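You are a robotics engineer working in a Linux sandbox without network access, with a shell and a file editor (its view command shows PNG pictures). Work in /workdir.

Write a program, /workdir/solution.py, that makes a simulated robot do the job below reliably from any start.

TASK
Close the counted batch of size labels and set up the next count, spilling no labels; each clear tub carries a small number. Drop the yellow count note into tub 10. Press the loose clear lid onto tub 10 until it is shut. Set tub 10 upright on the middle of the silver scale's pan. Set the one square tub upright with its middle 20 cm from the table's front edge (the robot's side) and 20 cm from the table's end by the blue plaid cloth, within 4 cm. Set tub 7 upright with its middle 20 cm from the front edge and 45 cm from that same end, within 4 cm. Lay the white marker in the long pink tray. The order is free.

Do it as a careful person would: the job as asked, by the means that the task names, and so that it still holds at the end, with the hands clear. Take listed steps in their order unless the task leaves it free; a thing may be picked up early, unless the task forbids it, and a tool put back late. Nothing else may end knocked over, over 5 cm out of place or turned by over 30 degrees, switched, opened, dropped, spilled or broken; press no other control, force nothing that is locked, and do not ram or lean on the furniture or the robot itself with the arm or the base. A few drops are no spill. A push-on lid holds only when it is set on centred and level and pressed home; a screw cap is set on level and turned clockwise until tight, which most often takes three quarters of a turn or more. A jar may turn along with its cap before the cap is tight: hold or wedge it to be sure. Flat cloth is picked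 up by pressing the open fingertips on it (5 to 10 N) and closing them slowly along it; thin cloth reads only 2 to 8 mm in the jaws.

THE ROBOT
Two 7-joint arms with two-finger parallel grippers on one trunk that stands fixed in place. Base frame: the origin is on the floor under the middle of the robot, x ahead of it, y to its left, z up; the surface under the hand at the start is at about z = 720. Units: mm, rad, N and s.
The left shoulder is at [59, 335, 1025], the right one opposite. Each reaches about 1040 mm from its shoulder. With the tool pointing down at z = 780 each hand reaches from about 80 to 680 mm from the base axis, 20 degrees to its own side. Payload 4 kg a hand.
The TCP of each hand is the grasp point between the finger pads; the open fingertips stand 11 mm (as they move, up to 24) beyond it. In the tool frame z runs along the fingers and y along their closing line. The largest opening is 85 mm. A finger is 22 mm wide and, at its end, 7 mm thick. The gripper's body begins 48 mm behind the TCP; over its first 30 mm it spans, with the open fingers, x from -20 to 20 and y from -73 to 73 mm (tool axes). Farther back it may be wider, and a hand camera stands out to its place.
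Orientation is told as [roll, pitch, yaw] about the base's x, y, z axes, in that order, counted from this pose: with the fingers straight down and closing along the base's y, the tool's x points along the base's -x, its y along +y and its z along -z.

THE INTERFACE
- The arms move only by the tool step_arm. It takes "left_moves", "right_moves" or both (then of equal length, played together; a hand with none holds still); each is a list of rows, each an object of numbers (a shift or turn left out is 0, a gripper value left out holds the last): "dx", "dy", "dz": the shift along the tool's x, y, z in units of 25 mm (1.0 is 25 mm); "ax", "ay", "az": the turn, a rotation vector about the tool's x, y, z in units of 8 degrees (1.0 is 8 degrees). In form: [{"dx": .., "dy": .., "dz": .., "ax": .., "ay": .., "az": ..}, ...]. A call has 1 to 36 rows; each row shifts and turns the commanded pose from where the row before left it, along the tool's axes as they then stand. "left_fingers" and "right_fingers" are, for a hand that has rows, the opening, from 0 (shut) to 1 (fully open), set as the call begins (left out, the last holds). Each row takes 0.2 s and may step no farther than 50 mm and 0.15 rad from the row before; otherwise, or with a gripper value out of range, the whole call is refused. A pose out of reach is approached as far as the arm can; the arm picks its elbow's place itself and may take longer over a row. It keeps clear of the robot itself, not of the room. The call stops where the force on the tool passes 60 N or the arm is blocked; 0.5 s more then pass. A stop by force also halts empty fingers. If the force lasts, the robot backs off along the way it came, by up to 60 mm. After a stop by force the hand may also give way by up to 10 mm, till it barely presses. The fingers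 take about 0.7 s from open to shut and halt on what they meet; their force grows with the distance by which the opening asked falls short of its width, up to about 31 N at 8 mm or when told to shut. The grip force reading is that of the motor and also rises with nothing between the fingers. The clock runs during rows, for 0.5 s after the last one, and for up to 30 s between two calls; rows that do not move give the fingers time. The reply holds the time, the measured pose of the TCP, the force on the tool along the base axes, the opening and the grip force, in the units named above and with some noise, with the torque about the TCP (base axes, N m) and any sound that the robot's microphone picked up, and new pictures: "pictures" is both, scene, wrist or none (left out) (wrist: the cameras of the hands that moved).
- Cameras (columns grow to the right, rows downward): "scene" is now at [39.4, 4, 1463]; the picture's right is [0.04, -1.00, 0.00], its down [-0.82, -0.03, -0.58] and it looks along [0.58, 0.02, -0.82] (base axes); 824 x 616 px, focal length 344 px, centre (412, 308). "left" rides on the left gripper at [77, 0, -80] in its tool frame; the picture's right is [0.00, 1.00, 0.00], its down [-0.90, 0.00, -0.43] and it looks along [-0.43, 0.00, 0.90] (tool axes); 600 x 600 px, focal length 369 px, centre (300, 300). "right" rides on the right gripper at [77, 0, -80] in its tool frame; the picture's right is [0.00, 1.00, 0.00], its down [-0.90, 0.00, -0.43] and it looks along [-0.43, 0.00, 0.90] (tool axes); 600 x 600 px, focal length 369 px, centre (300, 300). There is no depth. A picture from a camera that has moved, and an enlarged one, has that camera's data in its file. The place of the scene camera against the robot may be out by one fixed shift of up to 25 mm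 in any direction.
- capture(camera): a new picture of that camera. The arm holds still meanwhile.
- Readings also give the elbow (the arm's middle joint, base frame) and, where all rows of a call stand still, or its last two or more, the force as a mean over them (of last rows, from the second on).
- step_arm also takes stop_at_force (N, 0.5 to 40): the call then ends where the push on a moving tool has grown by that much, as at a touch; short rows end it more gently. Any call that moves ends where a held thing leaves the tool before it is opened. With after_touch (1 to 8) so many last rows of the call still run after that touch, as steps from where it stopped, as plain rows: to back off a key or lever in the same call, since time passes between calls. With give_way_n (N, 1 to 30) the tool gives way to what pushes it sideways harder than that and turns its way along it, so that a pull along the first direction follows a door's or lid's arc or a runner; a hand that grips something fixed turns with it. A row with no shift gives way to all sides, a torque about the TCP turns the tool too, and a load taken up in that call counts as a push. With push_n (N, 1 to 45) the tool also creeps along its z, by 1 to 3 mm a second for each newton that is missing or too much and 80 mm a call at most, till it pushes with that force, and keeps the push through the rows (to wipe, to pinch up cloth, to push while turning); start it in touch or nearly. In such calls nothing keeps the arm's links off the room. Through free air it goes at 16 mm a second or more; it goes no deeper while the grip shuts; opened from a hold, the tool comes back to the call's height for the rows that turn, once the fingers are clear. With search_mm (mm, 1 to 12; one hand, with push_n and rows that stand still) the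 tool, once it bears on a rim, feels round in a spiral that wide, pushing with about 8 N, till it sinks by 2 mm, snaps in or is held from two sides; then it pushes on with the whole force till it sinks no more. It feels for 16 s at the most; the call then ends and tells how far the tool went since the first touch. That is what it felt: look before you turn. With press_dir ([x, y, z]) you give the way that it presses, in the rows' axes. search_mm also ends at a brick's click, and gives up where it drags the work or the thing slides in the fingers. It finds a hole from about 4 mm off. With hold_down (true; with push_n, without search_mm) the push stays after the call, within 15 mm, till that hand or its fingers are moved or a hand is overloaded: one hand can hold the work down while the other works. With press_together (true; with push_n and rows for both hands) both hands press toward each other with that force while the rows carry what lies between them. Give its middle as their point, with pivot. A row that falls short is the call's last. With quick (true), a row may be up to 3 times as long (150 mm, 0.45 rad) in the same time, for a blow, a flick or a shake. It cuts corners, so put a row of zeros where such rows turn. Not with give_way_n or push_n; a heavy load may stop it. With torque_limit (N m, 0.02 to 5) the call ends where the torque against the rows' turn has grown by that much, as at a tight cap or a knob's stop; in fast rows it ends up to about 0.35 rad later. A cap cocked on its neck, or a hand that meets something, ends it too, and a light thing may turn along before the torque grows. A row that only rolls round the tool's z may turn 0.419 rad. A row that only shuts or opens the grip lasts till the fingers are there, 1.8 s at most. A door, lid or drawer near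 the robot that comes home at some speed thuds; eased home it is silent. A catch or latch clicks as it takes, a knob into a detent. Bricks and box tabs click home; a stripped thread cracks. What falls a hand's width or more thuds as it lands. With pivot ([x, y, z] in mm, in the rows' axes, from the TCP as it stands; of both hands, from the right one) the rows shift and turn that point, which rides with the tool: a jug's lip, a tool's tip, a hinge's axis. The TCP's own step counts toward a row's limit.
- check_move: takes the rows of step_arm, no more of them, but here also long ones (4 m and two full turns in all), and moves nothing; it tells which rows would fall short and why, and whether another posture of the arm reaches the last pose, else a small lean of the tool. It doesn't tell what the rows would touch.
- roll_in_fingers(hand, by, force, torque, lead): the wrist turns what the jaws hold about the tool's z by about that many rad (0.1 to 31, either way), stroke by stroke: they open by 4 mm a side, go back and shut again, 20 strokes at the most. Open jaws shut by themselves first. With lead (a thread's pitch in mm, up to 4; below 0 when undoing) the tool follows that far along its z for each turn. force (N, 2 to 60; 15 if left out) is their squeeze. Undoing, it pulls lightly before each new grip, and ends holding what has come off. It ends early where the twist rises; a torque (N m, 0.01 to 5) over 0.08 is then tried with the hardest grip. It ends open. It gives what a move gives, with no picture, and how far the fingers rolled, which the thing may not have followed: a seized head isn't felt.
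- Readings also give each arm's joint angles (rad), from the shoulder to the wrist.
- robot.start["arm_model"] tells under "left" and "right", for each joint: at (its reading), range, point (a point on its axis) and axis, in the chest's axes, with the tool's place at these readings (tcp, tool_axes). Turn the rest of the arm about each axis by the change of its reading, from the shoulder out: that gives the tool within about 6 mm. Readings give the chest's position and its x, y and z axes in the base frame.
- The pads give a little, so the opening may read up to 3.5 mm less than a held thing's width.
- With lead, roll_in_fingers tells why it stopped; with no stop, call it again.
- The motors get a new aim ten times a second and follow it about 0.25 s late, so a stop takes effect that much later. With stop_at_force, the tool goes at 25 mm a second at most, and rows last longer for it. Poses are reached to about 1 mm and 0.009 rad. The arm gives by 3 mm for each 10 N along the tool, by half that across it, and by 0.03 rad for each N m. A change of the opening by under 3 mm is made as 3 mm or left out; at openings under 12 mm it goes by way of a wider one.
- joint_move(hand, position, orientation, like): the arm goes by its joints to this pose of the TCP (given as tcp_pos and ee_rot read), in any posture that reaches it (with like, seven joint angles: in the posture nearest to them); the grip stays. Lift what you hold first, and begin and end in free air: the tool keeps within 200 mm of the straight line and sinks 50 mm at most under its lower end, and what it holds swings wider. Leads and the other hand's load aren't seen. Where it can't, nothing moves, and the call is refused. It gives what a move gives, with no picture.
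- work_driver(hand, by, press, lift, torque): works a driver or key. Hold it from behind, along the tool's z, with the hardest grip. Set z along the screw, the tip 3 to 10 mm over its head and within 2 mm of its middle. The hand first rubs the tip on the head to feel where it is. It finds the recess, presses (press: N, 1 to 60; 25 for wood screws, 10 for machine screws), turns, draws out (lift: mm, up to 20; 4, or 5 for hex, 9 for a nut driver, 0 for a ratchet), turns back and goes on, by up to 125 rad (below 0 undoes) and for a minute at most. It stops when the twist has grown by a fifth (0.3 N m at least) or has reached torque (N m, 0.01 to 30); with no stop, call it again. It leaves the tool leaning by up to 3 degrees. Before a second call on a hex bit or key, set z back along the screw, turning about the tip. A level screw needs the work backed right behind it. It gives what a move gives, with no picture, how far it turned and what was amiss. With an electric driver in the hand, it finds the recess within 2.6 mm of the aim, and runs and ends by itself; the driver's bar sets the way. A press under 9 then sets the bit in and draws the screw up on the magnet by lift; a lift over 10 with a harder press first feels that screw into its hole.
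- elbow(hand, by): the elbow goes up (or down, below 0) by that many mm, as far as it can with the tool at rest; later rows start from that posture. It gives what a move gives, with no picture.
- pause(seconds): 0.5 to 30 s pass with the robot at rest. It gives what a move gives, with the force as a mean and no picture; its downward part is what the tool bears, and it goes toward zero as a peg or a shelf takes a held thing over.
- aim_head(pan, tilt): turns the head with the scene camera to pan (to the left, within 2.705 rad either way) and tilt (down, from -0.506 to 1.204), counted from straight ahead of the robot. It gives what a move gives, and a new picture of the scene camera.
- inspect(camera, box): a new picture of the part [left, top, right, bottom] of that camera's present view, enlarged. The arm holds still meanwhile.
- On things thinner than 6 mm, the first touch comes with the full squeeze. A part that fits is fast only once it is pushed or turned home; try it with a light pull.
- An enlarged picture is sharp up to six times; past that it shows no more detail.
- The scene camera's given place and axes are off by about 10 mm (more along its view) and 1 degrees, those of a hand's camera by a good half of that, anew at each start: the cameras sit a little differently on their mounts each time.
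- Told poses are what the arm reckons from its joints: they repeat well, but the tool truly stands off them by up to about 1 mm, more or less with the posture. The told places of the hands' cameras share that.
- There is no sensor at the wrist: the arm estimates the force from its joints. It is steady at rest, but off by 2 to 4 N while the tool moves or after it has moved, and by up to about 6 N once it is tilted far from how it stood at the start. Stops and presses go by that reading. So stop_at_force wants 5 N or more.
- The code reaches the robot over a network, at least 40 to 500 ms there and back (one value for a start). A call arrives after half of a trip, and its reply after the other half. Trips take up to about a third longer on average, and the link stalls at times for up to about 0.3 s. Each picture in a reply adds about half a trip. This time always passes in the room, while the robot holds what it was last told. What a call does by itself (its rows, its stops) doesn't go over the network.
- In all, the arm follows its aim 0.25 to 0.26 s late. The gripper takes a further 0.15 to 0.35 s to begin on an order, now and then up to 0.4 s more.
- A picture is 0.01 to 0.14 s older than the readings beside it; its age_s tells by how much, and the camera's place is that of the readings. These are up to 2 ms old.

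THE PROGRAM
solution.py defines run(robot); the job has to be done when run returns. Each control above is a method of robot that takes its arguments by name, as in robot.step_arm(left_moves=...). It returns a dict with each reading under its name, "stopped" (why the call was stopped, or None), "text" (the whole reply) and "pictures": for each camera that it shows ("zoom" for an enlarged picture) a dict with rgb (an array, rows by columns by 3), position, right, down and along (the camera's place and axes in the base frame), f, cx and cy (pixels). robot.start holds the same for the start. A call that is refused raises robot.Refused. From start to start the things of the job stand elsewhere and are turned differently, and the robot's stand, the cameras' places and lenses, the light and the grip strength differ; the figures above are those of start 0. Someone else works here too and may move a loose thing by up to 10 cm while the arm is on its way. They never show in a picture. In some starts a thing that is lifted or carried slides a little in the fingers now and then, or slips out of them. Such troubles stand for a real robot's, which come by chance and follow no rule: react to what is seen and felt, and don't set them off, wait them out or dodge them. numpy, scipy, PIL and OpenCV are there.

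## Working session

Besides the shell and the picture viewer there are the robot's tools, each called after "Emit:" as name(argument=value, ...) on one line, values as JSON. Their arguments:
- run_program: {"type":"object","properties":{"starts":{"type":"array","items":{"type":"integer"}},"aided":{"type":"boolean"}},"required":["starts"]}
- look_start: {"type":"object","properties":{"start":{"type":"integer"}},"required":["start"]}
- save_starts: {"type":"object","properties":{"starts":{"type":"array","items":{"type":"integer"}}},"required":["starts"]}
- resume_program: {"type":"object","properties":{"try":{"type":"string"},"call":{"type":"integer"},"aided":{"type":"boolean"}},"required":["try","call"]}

Start 0 reads:
time_s: 0.0
left_tcp_pos: [513.8, 177.2, 989.8]
left_ee_rot: [0.0, 0.0, 0.0]
left_force: [0.0, 0.0, 0.0]
left_ft_torque: [0.0, 0.0, 0.0]
left_grip_width: 85.2
left_gripper_force: 0.0
left_joint angles: [-0.185, 0.593, -0.862, 1.442, 0.456, 1.314, 2.435]
left_elbow: [286.2, 379.9, 1376.2]
right_tcp_pos: [485.9, -244.8, 1050.9]
right_ee_rot: [0.002, -0.004, 0.002]
right_force: [0.0, 0.0, 0.0]
right_ft_torque: [0.0, 0.0, 0.0]
right_grip_width: 85.2
right_gripper_force: 0.0
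right_joint angles: [-0.49, 0.52, -1.121, 1.452, 0.468, 1.456, 2.515]
right_elbow: [236.0, -434.1, 1392.8]
chest position: [0.1, 0.0, 1024.8]
chest axes: [[1.0, -0.0002, 0.0], [0.0002, 1.0, 0.0], [0.0, 0.0, 1.0]]
head pan, tilt: [0.042, 0.955]
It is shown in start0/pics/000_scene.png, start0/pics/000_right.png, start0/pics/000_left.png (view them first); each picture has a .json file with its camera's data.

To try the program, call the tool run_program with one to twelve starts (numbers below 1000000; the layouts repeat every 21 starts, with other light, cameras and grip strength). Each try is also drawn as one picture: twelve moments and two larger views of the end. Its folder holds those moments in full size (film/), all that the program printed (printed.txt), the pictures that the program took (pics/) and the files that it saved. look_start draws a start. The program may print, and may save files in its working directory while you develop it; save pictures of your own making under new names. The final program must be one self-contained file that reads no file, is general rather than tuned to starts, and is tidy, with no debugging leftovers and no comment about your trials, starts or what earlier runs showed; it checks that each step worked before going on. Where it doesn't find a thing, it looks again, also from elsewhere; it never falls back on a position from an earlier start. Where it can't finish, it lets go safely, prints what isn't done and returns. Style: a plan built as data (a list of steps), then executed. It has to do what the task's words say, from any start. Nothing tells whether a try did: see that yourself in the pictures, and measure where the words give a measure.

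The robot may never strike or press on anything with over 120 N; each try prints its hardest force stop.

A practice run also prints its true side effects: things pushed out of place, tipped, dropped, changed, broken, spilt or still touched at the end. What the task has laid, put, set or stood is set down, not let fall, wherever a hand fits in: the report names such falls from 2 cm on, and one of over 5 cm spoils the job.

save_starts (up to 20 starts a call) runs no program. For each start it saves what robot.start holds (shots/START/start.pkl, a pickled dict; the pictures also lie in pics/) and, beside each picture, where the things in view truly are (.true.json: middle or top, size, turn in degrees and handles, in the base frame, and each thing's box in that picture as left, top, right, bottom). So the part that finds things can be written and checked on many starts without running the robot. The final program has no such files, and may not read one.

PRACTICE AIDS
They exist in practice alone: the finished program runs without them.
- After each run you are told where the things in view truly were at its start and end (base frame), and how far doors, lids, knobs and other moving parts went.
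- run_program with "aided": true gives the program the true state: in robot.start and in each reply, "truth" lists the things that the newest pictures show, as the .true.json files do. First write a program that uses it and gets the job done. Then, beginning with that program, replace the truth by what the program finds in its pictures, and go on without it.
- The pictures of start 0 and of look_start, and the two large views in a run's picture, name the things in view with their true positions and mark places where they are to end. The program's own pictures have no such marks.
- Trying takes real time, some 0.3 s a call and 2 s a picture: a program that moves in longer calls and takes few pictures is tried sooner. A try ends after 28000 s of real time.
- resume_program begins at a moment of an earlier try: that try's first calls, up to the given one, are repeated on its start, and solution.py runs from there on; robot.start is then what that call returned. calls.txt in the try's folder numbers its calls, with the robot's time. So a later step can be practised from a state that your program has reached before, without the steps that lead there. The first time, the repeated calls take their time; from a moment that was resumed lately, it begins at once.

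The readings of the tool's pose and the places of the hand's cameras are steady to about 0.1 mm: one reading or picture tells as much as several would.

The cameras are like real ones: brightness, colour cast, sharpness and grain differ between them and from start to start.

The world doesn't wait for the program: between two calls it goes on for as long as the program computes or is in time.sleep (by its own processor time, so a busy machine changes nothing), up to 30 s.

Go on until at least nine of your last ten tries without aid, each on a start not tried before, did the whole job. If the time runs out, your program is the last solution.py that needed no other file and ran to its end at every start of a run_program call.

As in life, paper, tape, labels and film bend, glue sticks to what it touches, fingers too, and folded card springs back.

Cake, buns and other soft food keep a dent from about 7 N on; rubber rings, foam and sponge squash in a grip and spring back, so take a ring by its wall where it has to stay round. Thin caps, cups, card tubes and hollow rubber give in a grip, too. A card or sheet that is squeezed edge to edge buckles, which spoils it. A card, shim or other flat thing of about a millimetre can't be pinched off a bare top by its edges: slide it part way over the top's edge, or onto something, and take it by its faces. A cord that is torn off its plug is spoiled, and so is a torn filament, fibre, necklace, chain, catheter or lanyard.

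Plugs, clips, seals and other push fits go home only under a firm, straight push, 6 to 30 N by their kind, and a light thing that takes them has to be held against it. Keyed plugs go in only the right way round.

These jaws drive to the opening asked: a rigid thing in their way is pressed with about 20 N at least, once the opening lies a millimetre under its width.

```bash
cd /workdir; ls -laR . | head -50; cat start0/pics/*.json; nproc; free -g; python3 -c "import cv2, scipy, numpy; print(cv2.__version__, scipy.__version__, numpy.__version__)"; python3 --version; pip list 2>/dev/null
```

```text
.:
total 16
drwxr-xr-x  4 agent agent 4096 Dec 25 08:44 .
drwxr-xr-x 22 root  root  4096 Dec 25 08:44 ..
drwxr-xr-x  2 agent agent 4096 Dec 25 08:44 pics
drwxr-xr-x  3 agent agent 4096 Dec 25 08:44 start0

./pics:
total 8
drwxr-xr-x 2 agent agent 4096 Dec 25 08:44 .
drwxr-xr-x 4 agent agent 4096 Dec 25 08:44 ..

./start0:
total 12
drwxr-xr-x 3 agent agent 4096 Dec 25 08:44 .
drwxr-xr-x 4 agent agent 4096 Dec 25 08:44 ..
drwxr-xr-x 2 agent agent 4096 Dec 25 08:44 pics

./start0/pics:
total 1756
drwxr-xr-x 2 agent agent   4096 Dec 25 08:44 .
drwxr-xr-x 3 agent agent   4096 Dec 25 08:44 ..
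-rw-r--r-- 1 agent agent    195 Jan  1  1970 000_left.json
-rw-r--r-- 1 agent agent 571993 Jan  1  1970 000_left.png
-rw-r--r-- 1 agent agent    194 Jan  1  1970 000_right.json
-rw-r--r-- 1 agent agent 468493 Jan  1  1970 000_right.png
-rw-r--r-- 1 agent agent    191 Jan  1  1970 000_scene.json
-rw-r--r-- 1 agent agent 730651 Jan  1  1970 000_scene.png
{"position": [437.1, 177.6, 1069.8], "right": [0.0005, 1.0, -0.0003], "down": [0.9021, -0.0003, 0.4315], "along": [0.4315, -0.0005, -0.9021], "f": 368.7, "cx": 300.0, "cy": 300.0, "age_s": 0.044}{"position": [408.8, -244.8, 1130.7], "right": [-0.0011, 1.0, 0.0014], "down": [0.9008, 0.0004, 0.4342], "along": [0.4342, 0.0017, -0.9008], "f": 368.7, "cx": 300.0, "cy": 300.0, "age_s": 0.031}{"position": [39.4, 4.0, 1463.0], "right": [0.0416, -0.9991, 0.0], "down": [-0.8158, -0.034, -0.5773], "along": [0.5768, 0.024, -0.8165], "f": 343.5, "cx": 412.0, "cy": 308.0, "age_s": 0.028}2
               total        used        free      shared  buff/cache   available
Mem:               3           0           3           0           0           3
Swap:              0           0           0
4.12.0 1.16.1 2.3.5
Python 3.13.15
```

View /workdir/start0/pics/000_scene.png

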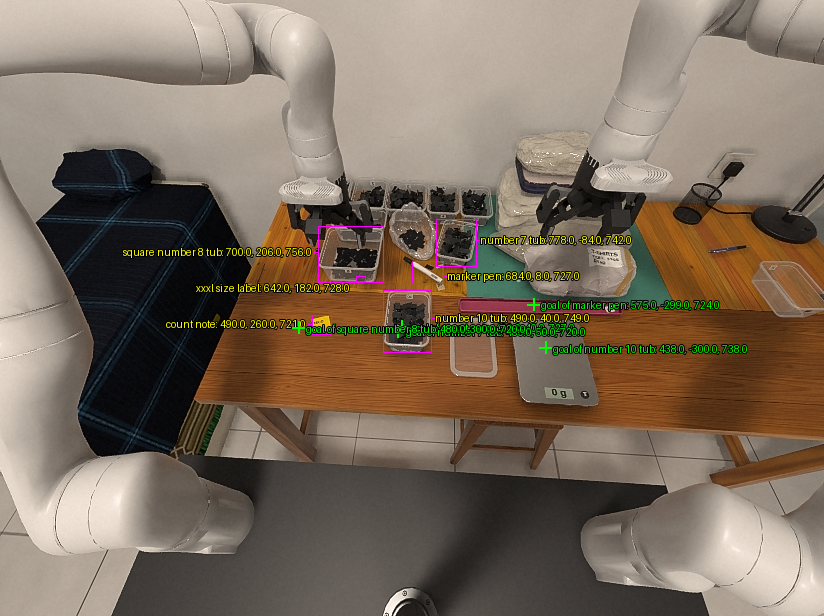

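View /workdir/start0/pics/000_left.png

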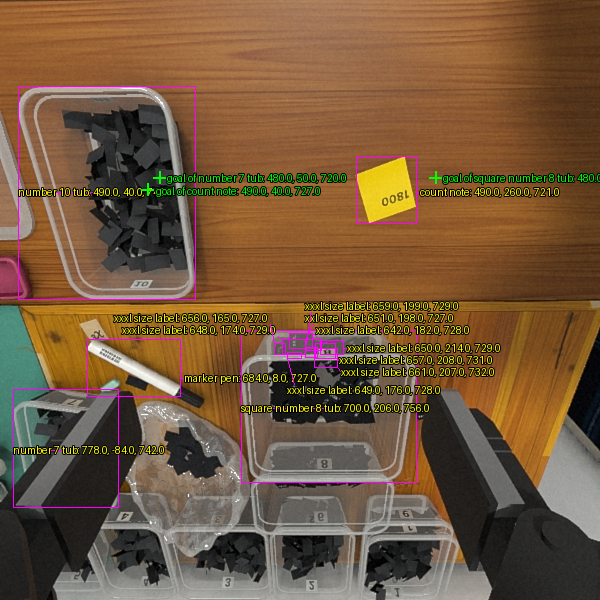

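View /workdir/start0/pics/000_right.png

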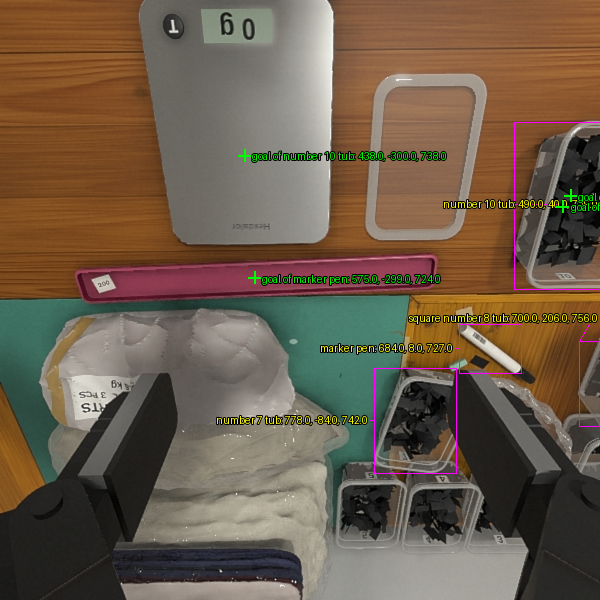

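Emit:
save_starts(starts=[0,1,2,3,4,5,6,7,8,9,10,11,12,13,14,15,16,17,18,19])

```text
shots/0: start.pkl, pics/000_scene.true.json, pics/000_right.true.json, pics/000_left.true.json
shots/1: start.pkl, pics/000_scene.true.json, pics/000_right.true.json, pics/000_left.true.json
shots/2: start.pkl, pics/000_scene.true.json, pics/000_right.true.json, pics/000_left.true.json
shots/3: start.pkl, pics/000_scene.true.json, pics/000_right.true.json, pics/000_left.true.json
shots/4: start.pkl, pics/000_scene.true.json, pics/000_right.true.json, pics/000_left.true.json
shots/5: start.pkl, pics/000_scene.true.json, pics/000_right.true.json, pics/000_left.true.json
shots/6: start.pkl, pics/000_scene.true.json, pics/000_right.true.json, pics/000_left.true.json
shots/7: start.pkl, pics/000_scene.true.json, pics/000_right.true.json, pics/000_left.true.json
shots/8: start.pkl, pics/000_scene.true.json, pics/000_right.true.json, pics/000_left.true.json
shots/9: start.pkl, pics/000_scene.true.json, pics/000_right.true.json, pics/000_left.true.json
shots/10: start.pkl, pics/000_scene.true.json, pics/000_right.true.json, pics/000_left.true.json
shots/11: start.pkl, pics/000_scene.true.json, pics/000_right.true.json, pics/000_left.true.json
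shots/12: start.pkl, pics/000_scene.true.json, pics/000_right.true.json, pics/000_left.true.json
shots/13: start.pkl, pics/000_scene.true.json, pics/000_right.true.json, pics/000_left.true.json
shots/14: start.pkl, pics/000_scene.true.json, pics/000_right.true.json, pics/000_left.true.json
shots/15: start.pkl, pics/000_scene.true.json, pics/000_right.true.json, pics/000_left.true.json
shots/16: start.pkl, pics/000_scene.true.json, pics/000_right.true.json, pics/000_left.true.json
shots/17: start.pkl, pics/000_scene.true.json, pics/000_right.true.json, pics/000_left.true.json
shots/18: start.pkl, pics/000_scene.true.json, pics/000_right.true.json, pics/000_left.true.json
shots/19: start.pkl, pics/000_scene.true.json, pics/000_right.true.json, pics/000_left.true.json
```

```bash
cd /workdir; ls shots/0 shots/0/pics; cat shots/0/pics/000_scene.true.json | head -c 6000; python3 -c "
import pickle
d=pickle.load(open('shots/0/start.pkl','rb'))
for k,v in d.items():
    if k=='pictures':
        for c,p in v.items(): print(c,{a:(b if a!='rgb' else b.shape) for a,b in p.items()})
    else: print(k,repr(v)[:3000])
"
```

```text
shots/0:
pics
start.pkl

shots/0/pics:
000_left.json
000_left.png
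000_left.true.json
000_right.json
000_right.png
000_right.true.json
000_scene.json
000_scene.png
000_scene.true.json
{"time_s": 0.0, "things": [{"name": "count note", "centre": [490.0, 260.0, 721.0], "corners": [[519.0, 247.0, 720.0], [504.0, 288.0, 720.0], [461.0, 273.0, 722.0], [476.0, 232.0, 722.0]], "top_z": 722.0, "own_corners": [[461.0, 273.0, 722.0], [476.0, 232.0, 722.0], [519.0, 247.0, 720.0], [504.0, 288.0, 720.0]], "lies_open": 1.0, "box": [312, 315, 331, 334]}, {"name": "number 10 tub", "centre": [490.0, 40.0, 749.0], "size": [107.0, 159.0, 58.0], "yaw": -90.0, "tilt": 0, "foot_top_z": [720.0, 778.0], "box": [383, 290, 431, 352]}, {"name": "kitchen scale pan", "top": [438.0, -300.0, 738.0], "size": [146.0, 140.0], "yaw": -90.0}, {"name": "marker pen", "centre": [684.0, 8.0, 727.0], "size": [14.0, 14.0, 129.0], "yaw": -37.0, "tilt": 90, "foot_top_z": [718.0, 737.0], "box": [412, 261, 443, 283]}, {"name": "pen tray", "top": [575.0, -299.0, 724.0], "size": [412.0, 35.0], "yaw": 92.0}, {"name": "number 7 tub", "centre": [778.0, -84.0, 742.0], "size": [105.0, 158.0, 44.0], "yaw": -101.0, "tilt": 0, "foot_top_z": [720.0, 764.0], "box": [436, 219, 476, 266]}, {"name": "square number 8 tub", "centre": [700.0, 206.0, 756.0], "size": [159.0, 159.0, 72.0], "yaw": -90.0, "tilt": 0, "foot_top_z": [720.0, 792.0], "box": [318, 226, 383, 282]}, {"name": "xxxl size label", "centre": [642.0, 182.0, 728.0], "corners": [[648.0, 170.0, 733.0], [648.0, 194.0, 730.0], [636.0, 193.0, 725.0], [635.0, 170.0, 726.0]], "top_z": 733.0, "own_corners": [[648.0, 194.0, 730.0], [636.0, 193.0, 725.0], [635.0, 170.0, 726.0], [648.0, 170.0, 733.0]], "lies_open": 1.0, "box": [356, 276, 365, 281]}, {"name": "xxxl size label", "centre": [648.0, 174.0, 729.0], "corners": [[657.0, 185.0, 731.0], [644.0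, 187.0, 727.0], [640.0, 163.0, 728.0], [653.0, 161.0, 731.0]], "top_z": 731.0, "own_corners": [[644.0, 187.0, 727.0], [657.0, 185.0, 731.0], [653.0, 161.0, 731.0], [640.0, 163.0, 728.0]], "lies_open": 1.0}, {"name": "xxxl size label", "centre": [649.0, 176.0, 728.0], "corners": [[662.0, 181.0, 730.0], [640.0, 185.0, 725.0], [637.0, 172.0, 725.0], [659.0, 167.0, 730.0]], "top_z": 730.0, "own_corners": [[659.0, 167.0, 730.0], [662.0, 181.0, 730.0], [640.0, 185.0, 725.0], [637.0, 172.0, 725.0]], "lies_open": 1.0}, {"name": "xxxl size label", "centre": [650.0, 214.0, 729.0], "corners": [[659.0, 224.0, 730.0], [645.0, 227.0, 729.0], [641.0, 203.0, 728.0], [654.0, 201.0, 730.0]], "top_z": 730.0, "own_corners": [[659.0, 224.0, 730.0], [645.0, 227.0, 729.0], [641.0, 203.0, 728.0], [654.0, 201.0, 730.0]], "lies_open": 1.0}, {"name": "xxl size label", "centre": [651.0, 198.0, 727.0], "corners": [[662.0, 206.0, 728.0], [649.0, 212.0, 728.0], [640.0, 190.0, 725.0], [653.0, 184.0, 726.0]], "top_z": 728.0, "own_corners": [[653.0, 184.0, 726.0], [640.0, 190.0, 725.0], [649.0, 212.0, 728.0], [662.0, 206.0, 728.0]], "lies_open": 1.0}, {"name": "xxxl size label", "centre": [657.0, 208.0, 731.0], "corners": [[671.0, 206.0, 730.0], [665.0, 219.0, 730.0], [643.0, 209.0, 732.0], [649.0, 197.0, 732.0]], "top_z": 732.0, "own_corners": [[649.0, 197.0, 732.0], [643.0, 209.0, 732.0], [665.0, 219.0, 730.0], [671.0, 206.0, 730.0]], "lies_open": 1.0}, {"name": "xxxl size label", "centre": [661.0, 207.0, 732.0], "corners": [[675.0, 210.0, 730.0], [665.0, 221.0, 731.0], [648.0, 205.0, 733.0], [657.0, 194.0, 734.0]], "top_z": 734.0, "own_corners": [[648.0, 205.0, 733.0], [657.0, 194.0, 734.0], [675.0, 210.0, 730.0], [665.0, 221.0, 731.0]], "lies_open": 1.0}, {"name": "xxxl size label", "centre": [656.0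, 165.0, 727.0], "corners": [[665.0, 175.0, 728.0], [652.0, 178.0, 726.0], [647.0, 155.0, 726.0], [660.0, 152.0, 727.0]], "top_z": 728.0, "own_corners": [[665.0, 175.0, 728.0], [652.0, 178.0, 726.0], [647.0, 155.0, 726.0], [660.0, 152.0, 727.0]], "lies_open": 1.0}, {"name": "xxxl size label", "centre": [659.0, 199.0, 729.0], "corners": [[670.0, 207.0, 729.0], [657.0, 213.0, 729.0], [649.0, 190.0, 729.0], [661.0, 185.0, 729.0]], "top_z": 729.0, "own_corners": [[661.0, 185.0, 729.0], [649.0, 190.0, 729.0], [657.0, 213.0, 729.0], [670.0, 207.0, 729.0]], "lies_open": 1.0}]}stopped None
text 'time_s: 0.0\nleft_tcp_pos: [513.8, 177.2, 989.8]\nleft_ee_rot: [0.0, 0.0, 0.0]\nleft_force: [0.0, 0.0, 0.0]\nleft_ft_torque: [0.0, 0.0, 0.0]\nleft_grip_width: 85.2\nleft_gripper_force: 0.0\nleft_joint angles: [-0.185, 0.593, -0.862, 1.442, 0.456, 1.314, 2.435]\nleft_elbow: [286.2, 379.9, 1376.2]\nright_tcp_pos: [485.9, -244.8, 1050.9]\nright_ee_rot: [0.002, -0.004, 0.002]\nright_force: [0.0, 0.0, 0.0]\nright_ft_torque: [0.0, 0.0, 0.0]\nright_grip_width: 85.2\nright_gripper_force: 0.0\nright_joint angles: [-0.49, 0.52, -1.121, 1.452, 0.468, 1.456, 2.515]\nright_elbow: [236.0, -434.1, 1392.8]\nchest position: [0.1, 0.0, 1024.8]\nchest axes: [[1.0, -0.0002, 0.0], [0.0002, 1.0, 0.0], [0.0, 0.0, 1.0]]\nhead pan, tilt: [0.042, 0.955]'
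time_s 0.0
left_tcp_pos [513.8, 177.2, 989.8]
left_ee_rot [0.0, 0.0, 0.0]
left_force [0.0, 0.0, 0.0]
left_ft_torque [0.0, 0.0, 0.0]
left_grip_width 85.2
left_gripper_force 0.0
left_joint angles [-0.185, 0.593, -0.862, 1.442, 0.456, 1.314, 2.435]
left_elbow [286.2, 379.9, 1376.2]
right_tcp_pos [485.9, -244.8, 1050.9]
right_ee_rot [0.002, -0.004, 0.002]
right_force [0.0, 0.0, 0.0]
right_ft_torque [0.0, 0.0, 0.0]
right_grip_width 85.2
right_gripper_force 0.0
right_joint angles [-0.49, 0.52, -1.121, 1.452, 0.468, 1.456, 2.515]
right_elbow [236.0, -434.1, 1392.8]
chest position [0.1, 0.0, 1024.8]
chest axes [[1.0, -0.0002, 0.0], [0.0002, 1.0, 0.0], [0.0, 0.0, 1.0]]
head pan, tilt [0.042, 0.955]
scene {'position': array([  39.4,    4. , 1463. ]), 'right': array([ 0.0416, -0.9991,  0.    ]), 'down': array([-0.8158, -0.034 , -0.5773]), 'along': array([ 0.5768,  0.024 , -0.8165]), 'f': 343.5, 'cx': 412.0, 'cy': 308.0, 'age_s': 0.028, 'rgb': (616, 824, 3)}
right {'position': array([ 408.8, -244.8, 1130.7]), 'right': array([-0.0011,  1.    ,  0.0014]), 'down': array([9.008e-01, 4.000e-04, 4.342e-01]), 'along': array([ 0.4342,  0.0017, -0.9008]), 'f': 368.7, 'cx': 300.0, 'cy': 300.0, 'age_s': 0.031, 'rgb': (600, 600, 3)}
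left {'position': array([ 437.1,  177.6, 1069.8]), 'right': array([ 5.e-04,  1.e+00, -3.e-04]), 'down': array([ 9.021e-01, -3.000e-04,  4.315e-01]), 'along': array([ 4.315e-01, -5.000e-04, -9.021e-01]), 'f': 368.7, 'cx': 300.0, 'cy': 300.0, 'age_s': 0.044, 'rgb': (600, 600, 3)}
arm_model {'left': {'at': [-0.185, 0.59359, -0.86237, 1.44164, 0.45483, 1.31388, 2.43404], 'range': [[-3.05433, 3.05433], [-2.19911, 2.19911], [-3.05433, 3.05433], [0.03491, 2.53073], [-3.05433, 3.05433], [-2.04204, 2.04204], [-3.05433, 3.05433]], 'point': [[60.0, 330.0, -128.4], [59.0, 335.3, 0.0], [173.5, 363.2, 174.4], [286.0, 380.0, 351.5], [436.0, 244.2, 301.2], [513.8, 177.5, 274.3], [513.7, 177.4, 106.9]], 'axis': [[0.0, 0.0, -1.0], [-0.1839, 0.9829, 0.0], [0.5498, 0.1029, 0.8289], [0.499, 0.7554, -0.4247], [0.7351, -0.6285, -0.2541], [0.6499, 0.76, 0.0002], [0.0, 0.0002, -1.0]], 'slides': [False, False, False, False, False, False, False], 'tcp': [513.7, 177.4, -35.2], 'tool_axes': [[-1.0, -0.0001, 0.0], [-0.0001, 1.0, 0.0002], [0.0, 0.0002, -1.0]]}, 'right': {'at': [-0.49044, 0.51993, -1.1205, 1.45246, 0.46757, 1.45508, 2.51432], 'range': [[-3.05433, 3.05433], [-2.19911, 2.19911], [-3.05433, 3.05433], [0.03491, 2.53073], [-3.05433, 3.05433], [-2.04204, 2.04204], [-3.05433, 3.05433]], 'point': [[60.0, -330.0, -128.4], [57.5, -334.7, 0.0], [146.7, -389.6, 182.6], [235.8, -434.0, 368.0], [400.2, -307.4, 347.5], [485.2, -245.4, 335.6], [485.6, -245.0, 168.1]], 'axis': [[0.0, 0.0, 1.0], [0.471, 0.8821, 0.0], [-0.4382, 0.234, -0.8679], [-0.4842, 0.752, 0.4472], [-0.8037, -0.5843, 0.1123], [-0.5881, 0.8088, -0.0007], [-0.003, -0.0014, 1.0]], 'slides': [False, False, False, False, False, False, False], 'tcp': [486.0, -244.8, 26.1], 'tool_axes': [[-1.0, -0.0015, -0.003], [-0.0015, 1.0, 0.0014], [0.003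, 0.0014, -1.0]]}}
```

Emit:
save_starts(starts=[20,21,22,23,24,25,26,27,28,29,30,31,32,33,34,35,36,37,38,39])

```text
shots/20: start.pkl, pics/000_scene.true.json, pics/000_right.true.json, pics/000_left.true.json
shots/21: start.pkl, pics/000_scene.true.json, pics/000_right.true.json, pics/000_left.true.json
shots/22: start.pkl, pics/000_scene.true.json, pics/000_right.true.json, pics/000_left.true.json
shots/23: start.pkl, pics/000_scene.true.json, pics/000_right.true.json, pics/000_left.true.json
shots/24: start.pkl, pics/000_scene.true.json, pics/000_right.true.json, pics/000_left.true.json
shots/25: start.pkl, pics/000_scene.true.json, pics/000_right.true.json, pics/000_left.true.json
shots/26: start.pkl, pics/000_scene.true.json, pics/000_right.true.json, pics/000_left.true.json
shots/27: start.pkl, pics/000_scene.true.json, pics/000_right.true.json, pics/000_left.true.json
shots/28: start.pkl, pics/000_scene.true.json, pics/000_right.true.json, pics/000_left.true.json
shots/29: start.pkl, pics/000_scene.true.json, pics/000_right.true.json, pics/000_left.true.json
shots/30: start.pkl, pics/000_scene.true.json, pics/000_right.true.json, pics/000_left.true.json
shots/31: start.pkl, pics/000_scene.true.json, pics/000_right.true.json, pics/000_left.true.json
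shots/32: start.pkl, pics/000_scene.true.json, pics/000_right.true.json, pics/000_left.true.json
shots/33: start.pkl, pics/000_scene.true.json, pics/000_right.true.json, pics/000_left.true.json
shots/34: start.pkl, pics/000_scene.true.json, pics/000_right.true.json, pics/000_left.true.json
shots/35: start.pkl, pics/000_scene.true.json, pics/000_right.true.json, pics/000_left.true.json
shots/36: start.pkl, pics/000_scene.true.json, pics/000_right.true.json, pics/000_left.true.json
shots/37: start.pkl, pics/000_scene.true.json, pics/000_right.true.json, pics/000_left.true.json
shots/38: start.pkl, pics/000_scene.true.json, pics/000_right.true.json, pics/000_left.true.json
shots/39: start.pkl, pics/000_scene.true.json, pics/000_right.true.json, pics/000_left.true.json
```

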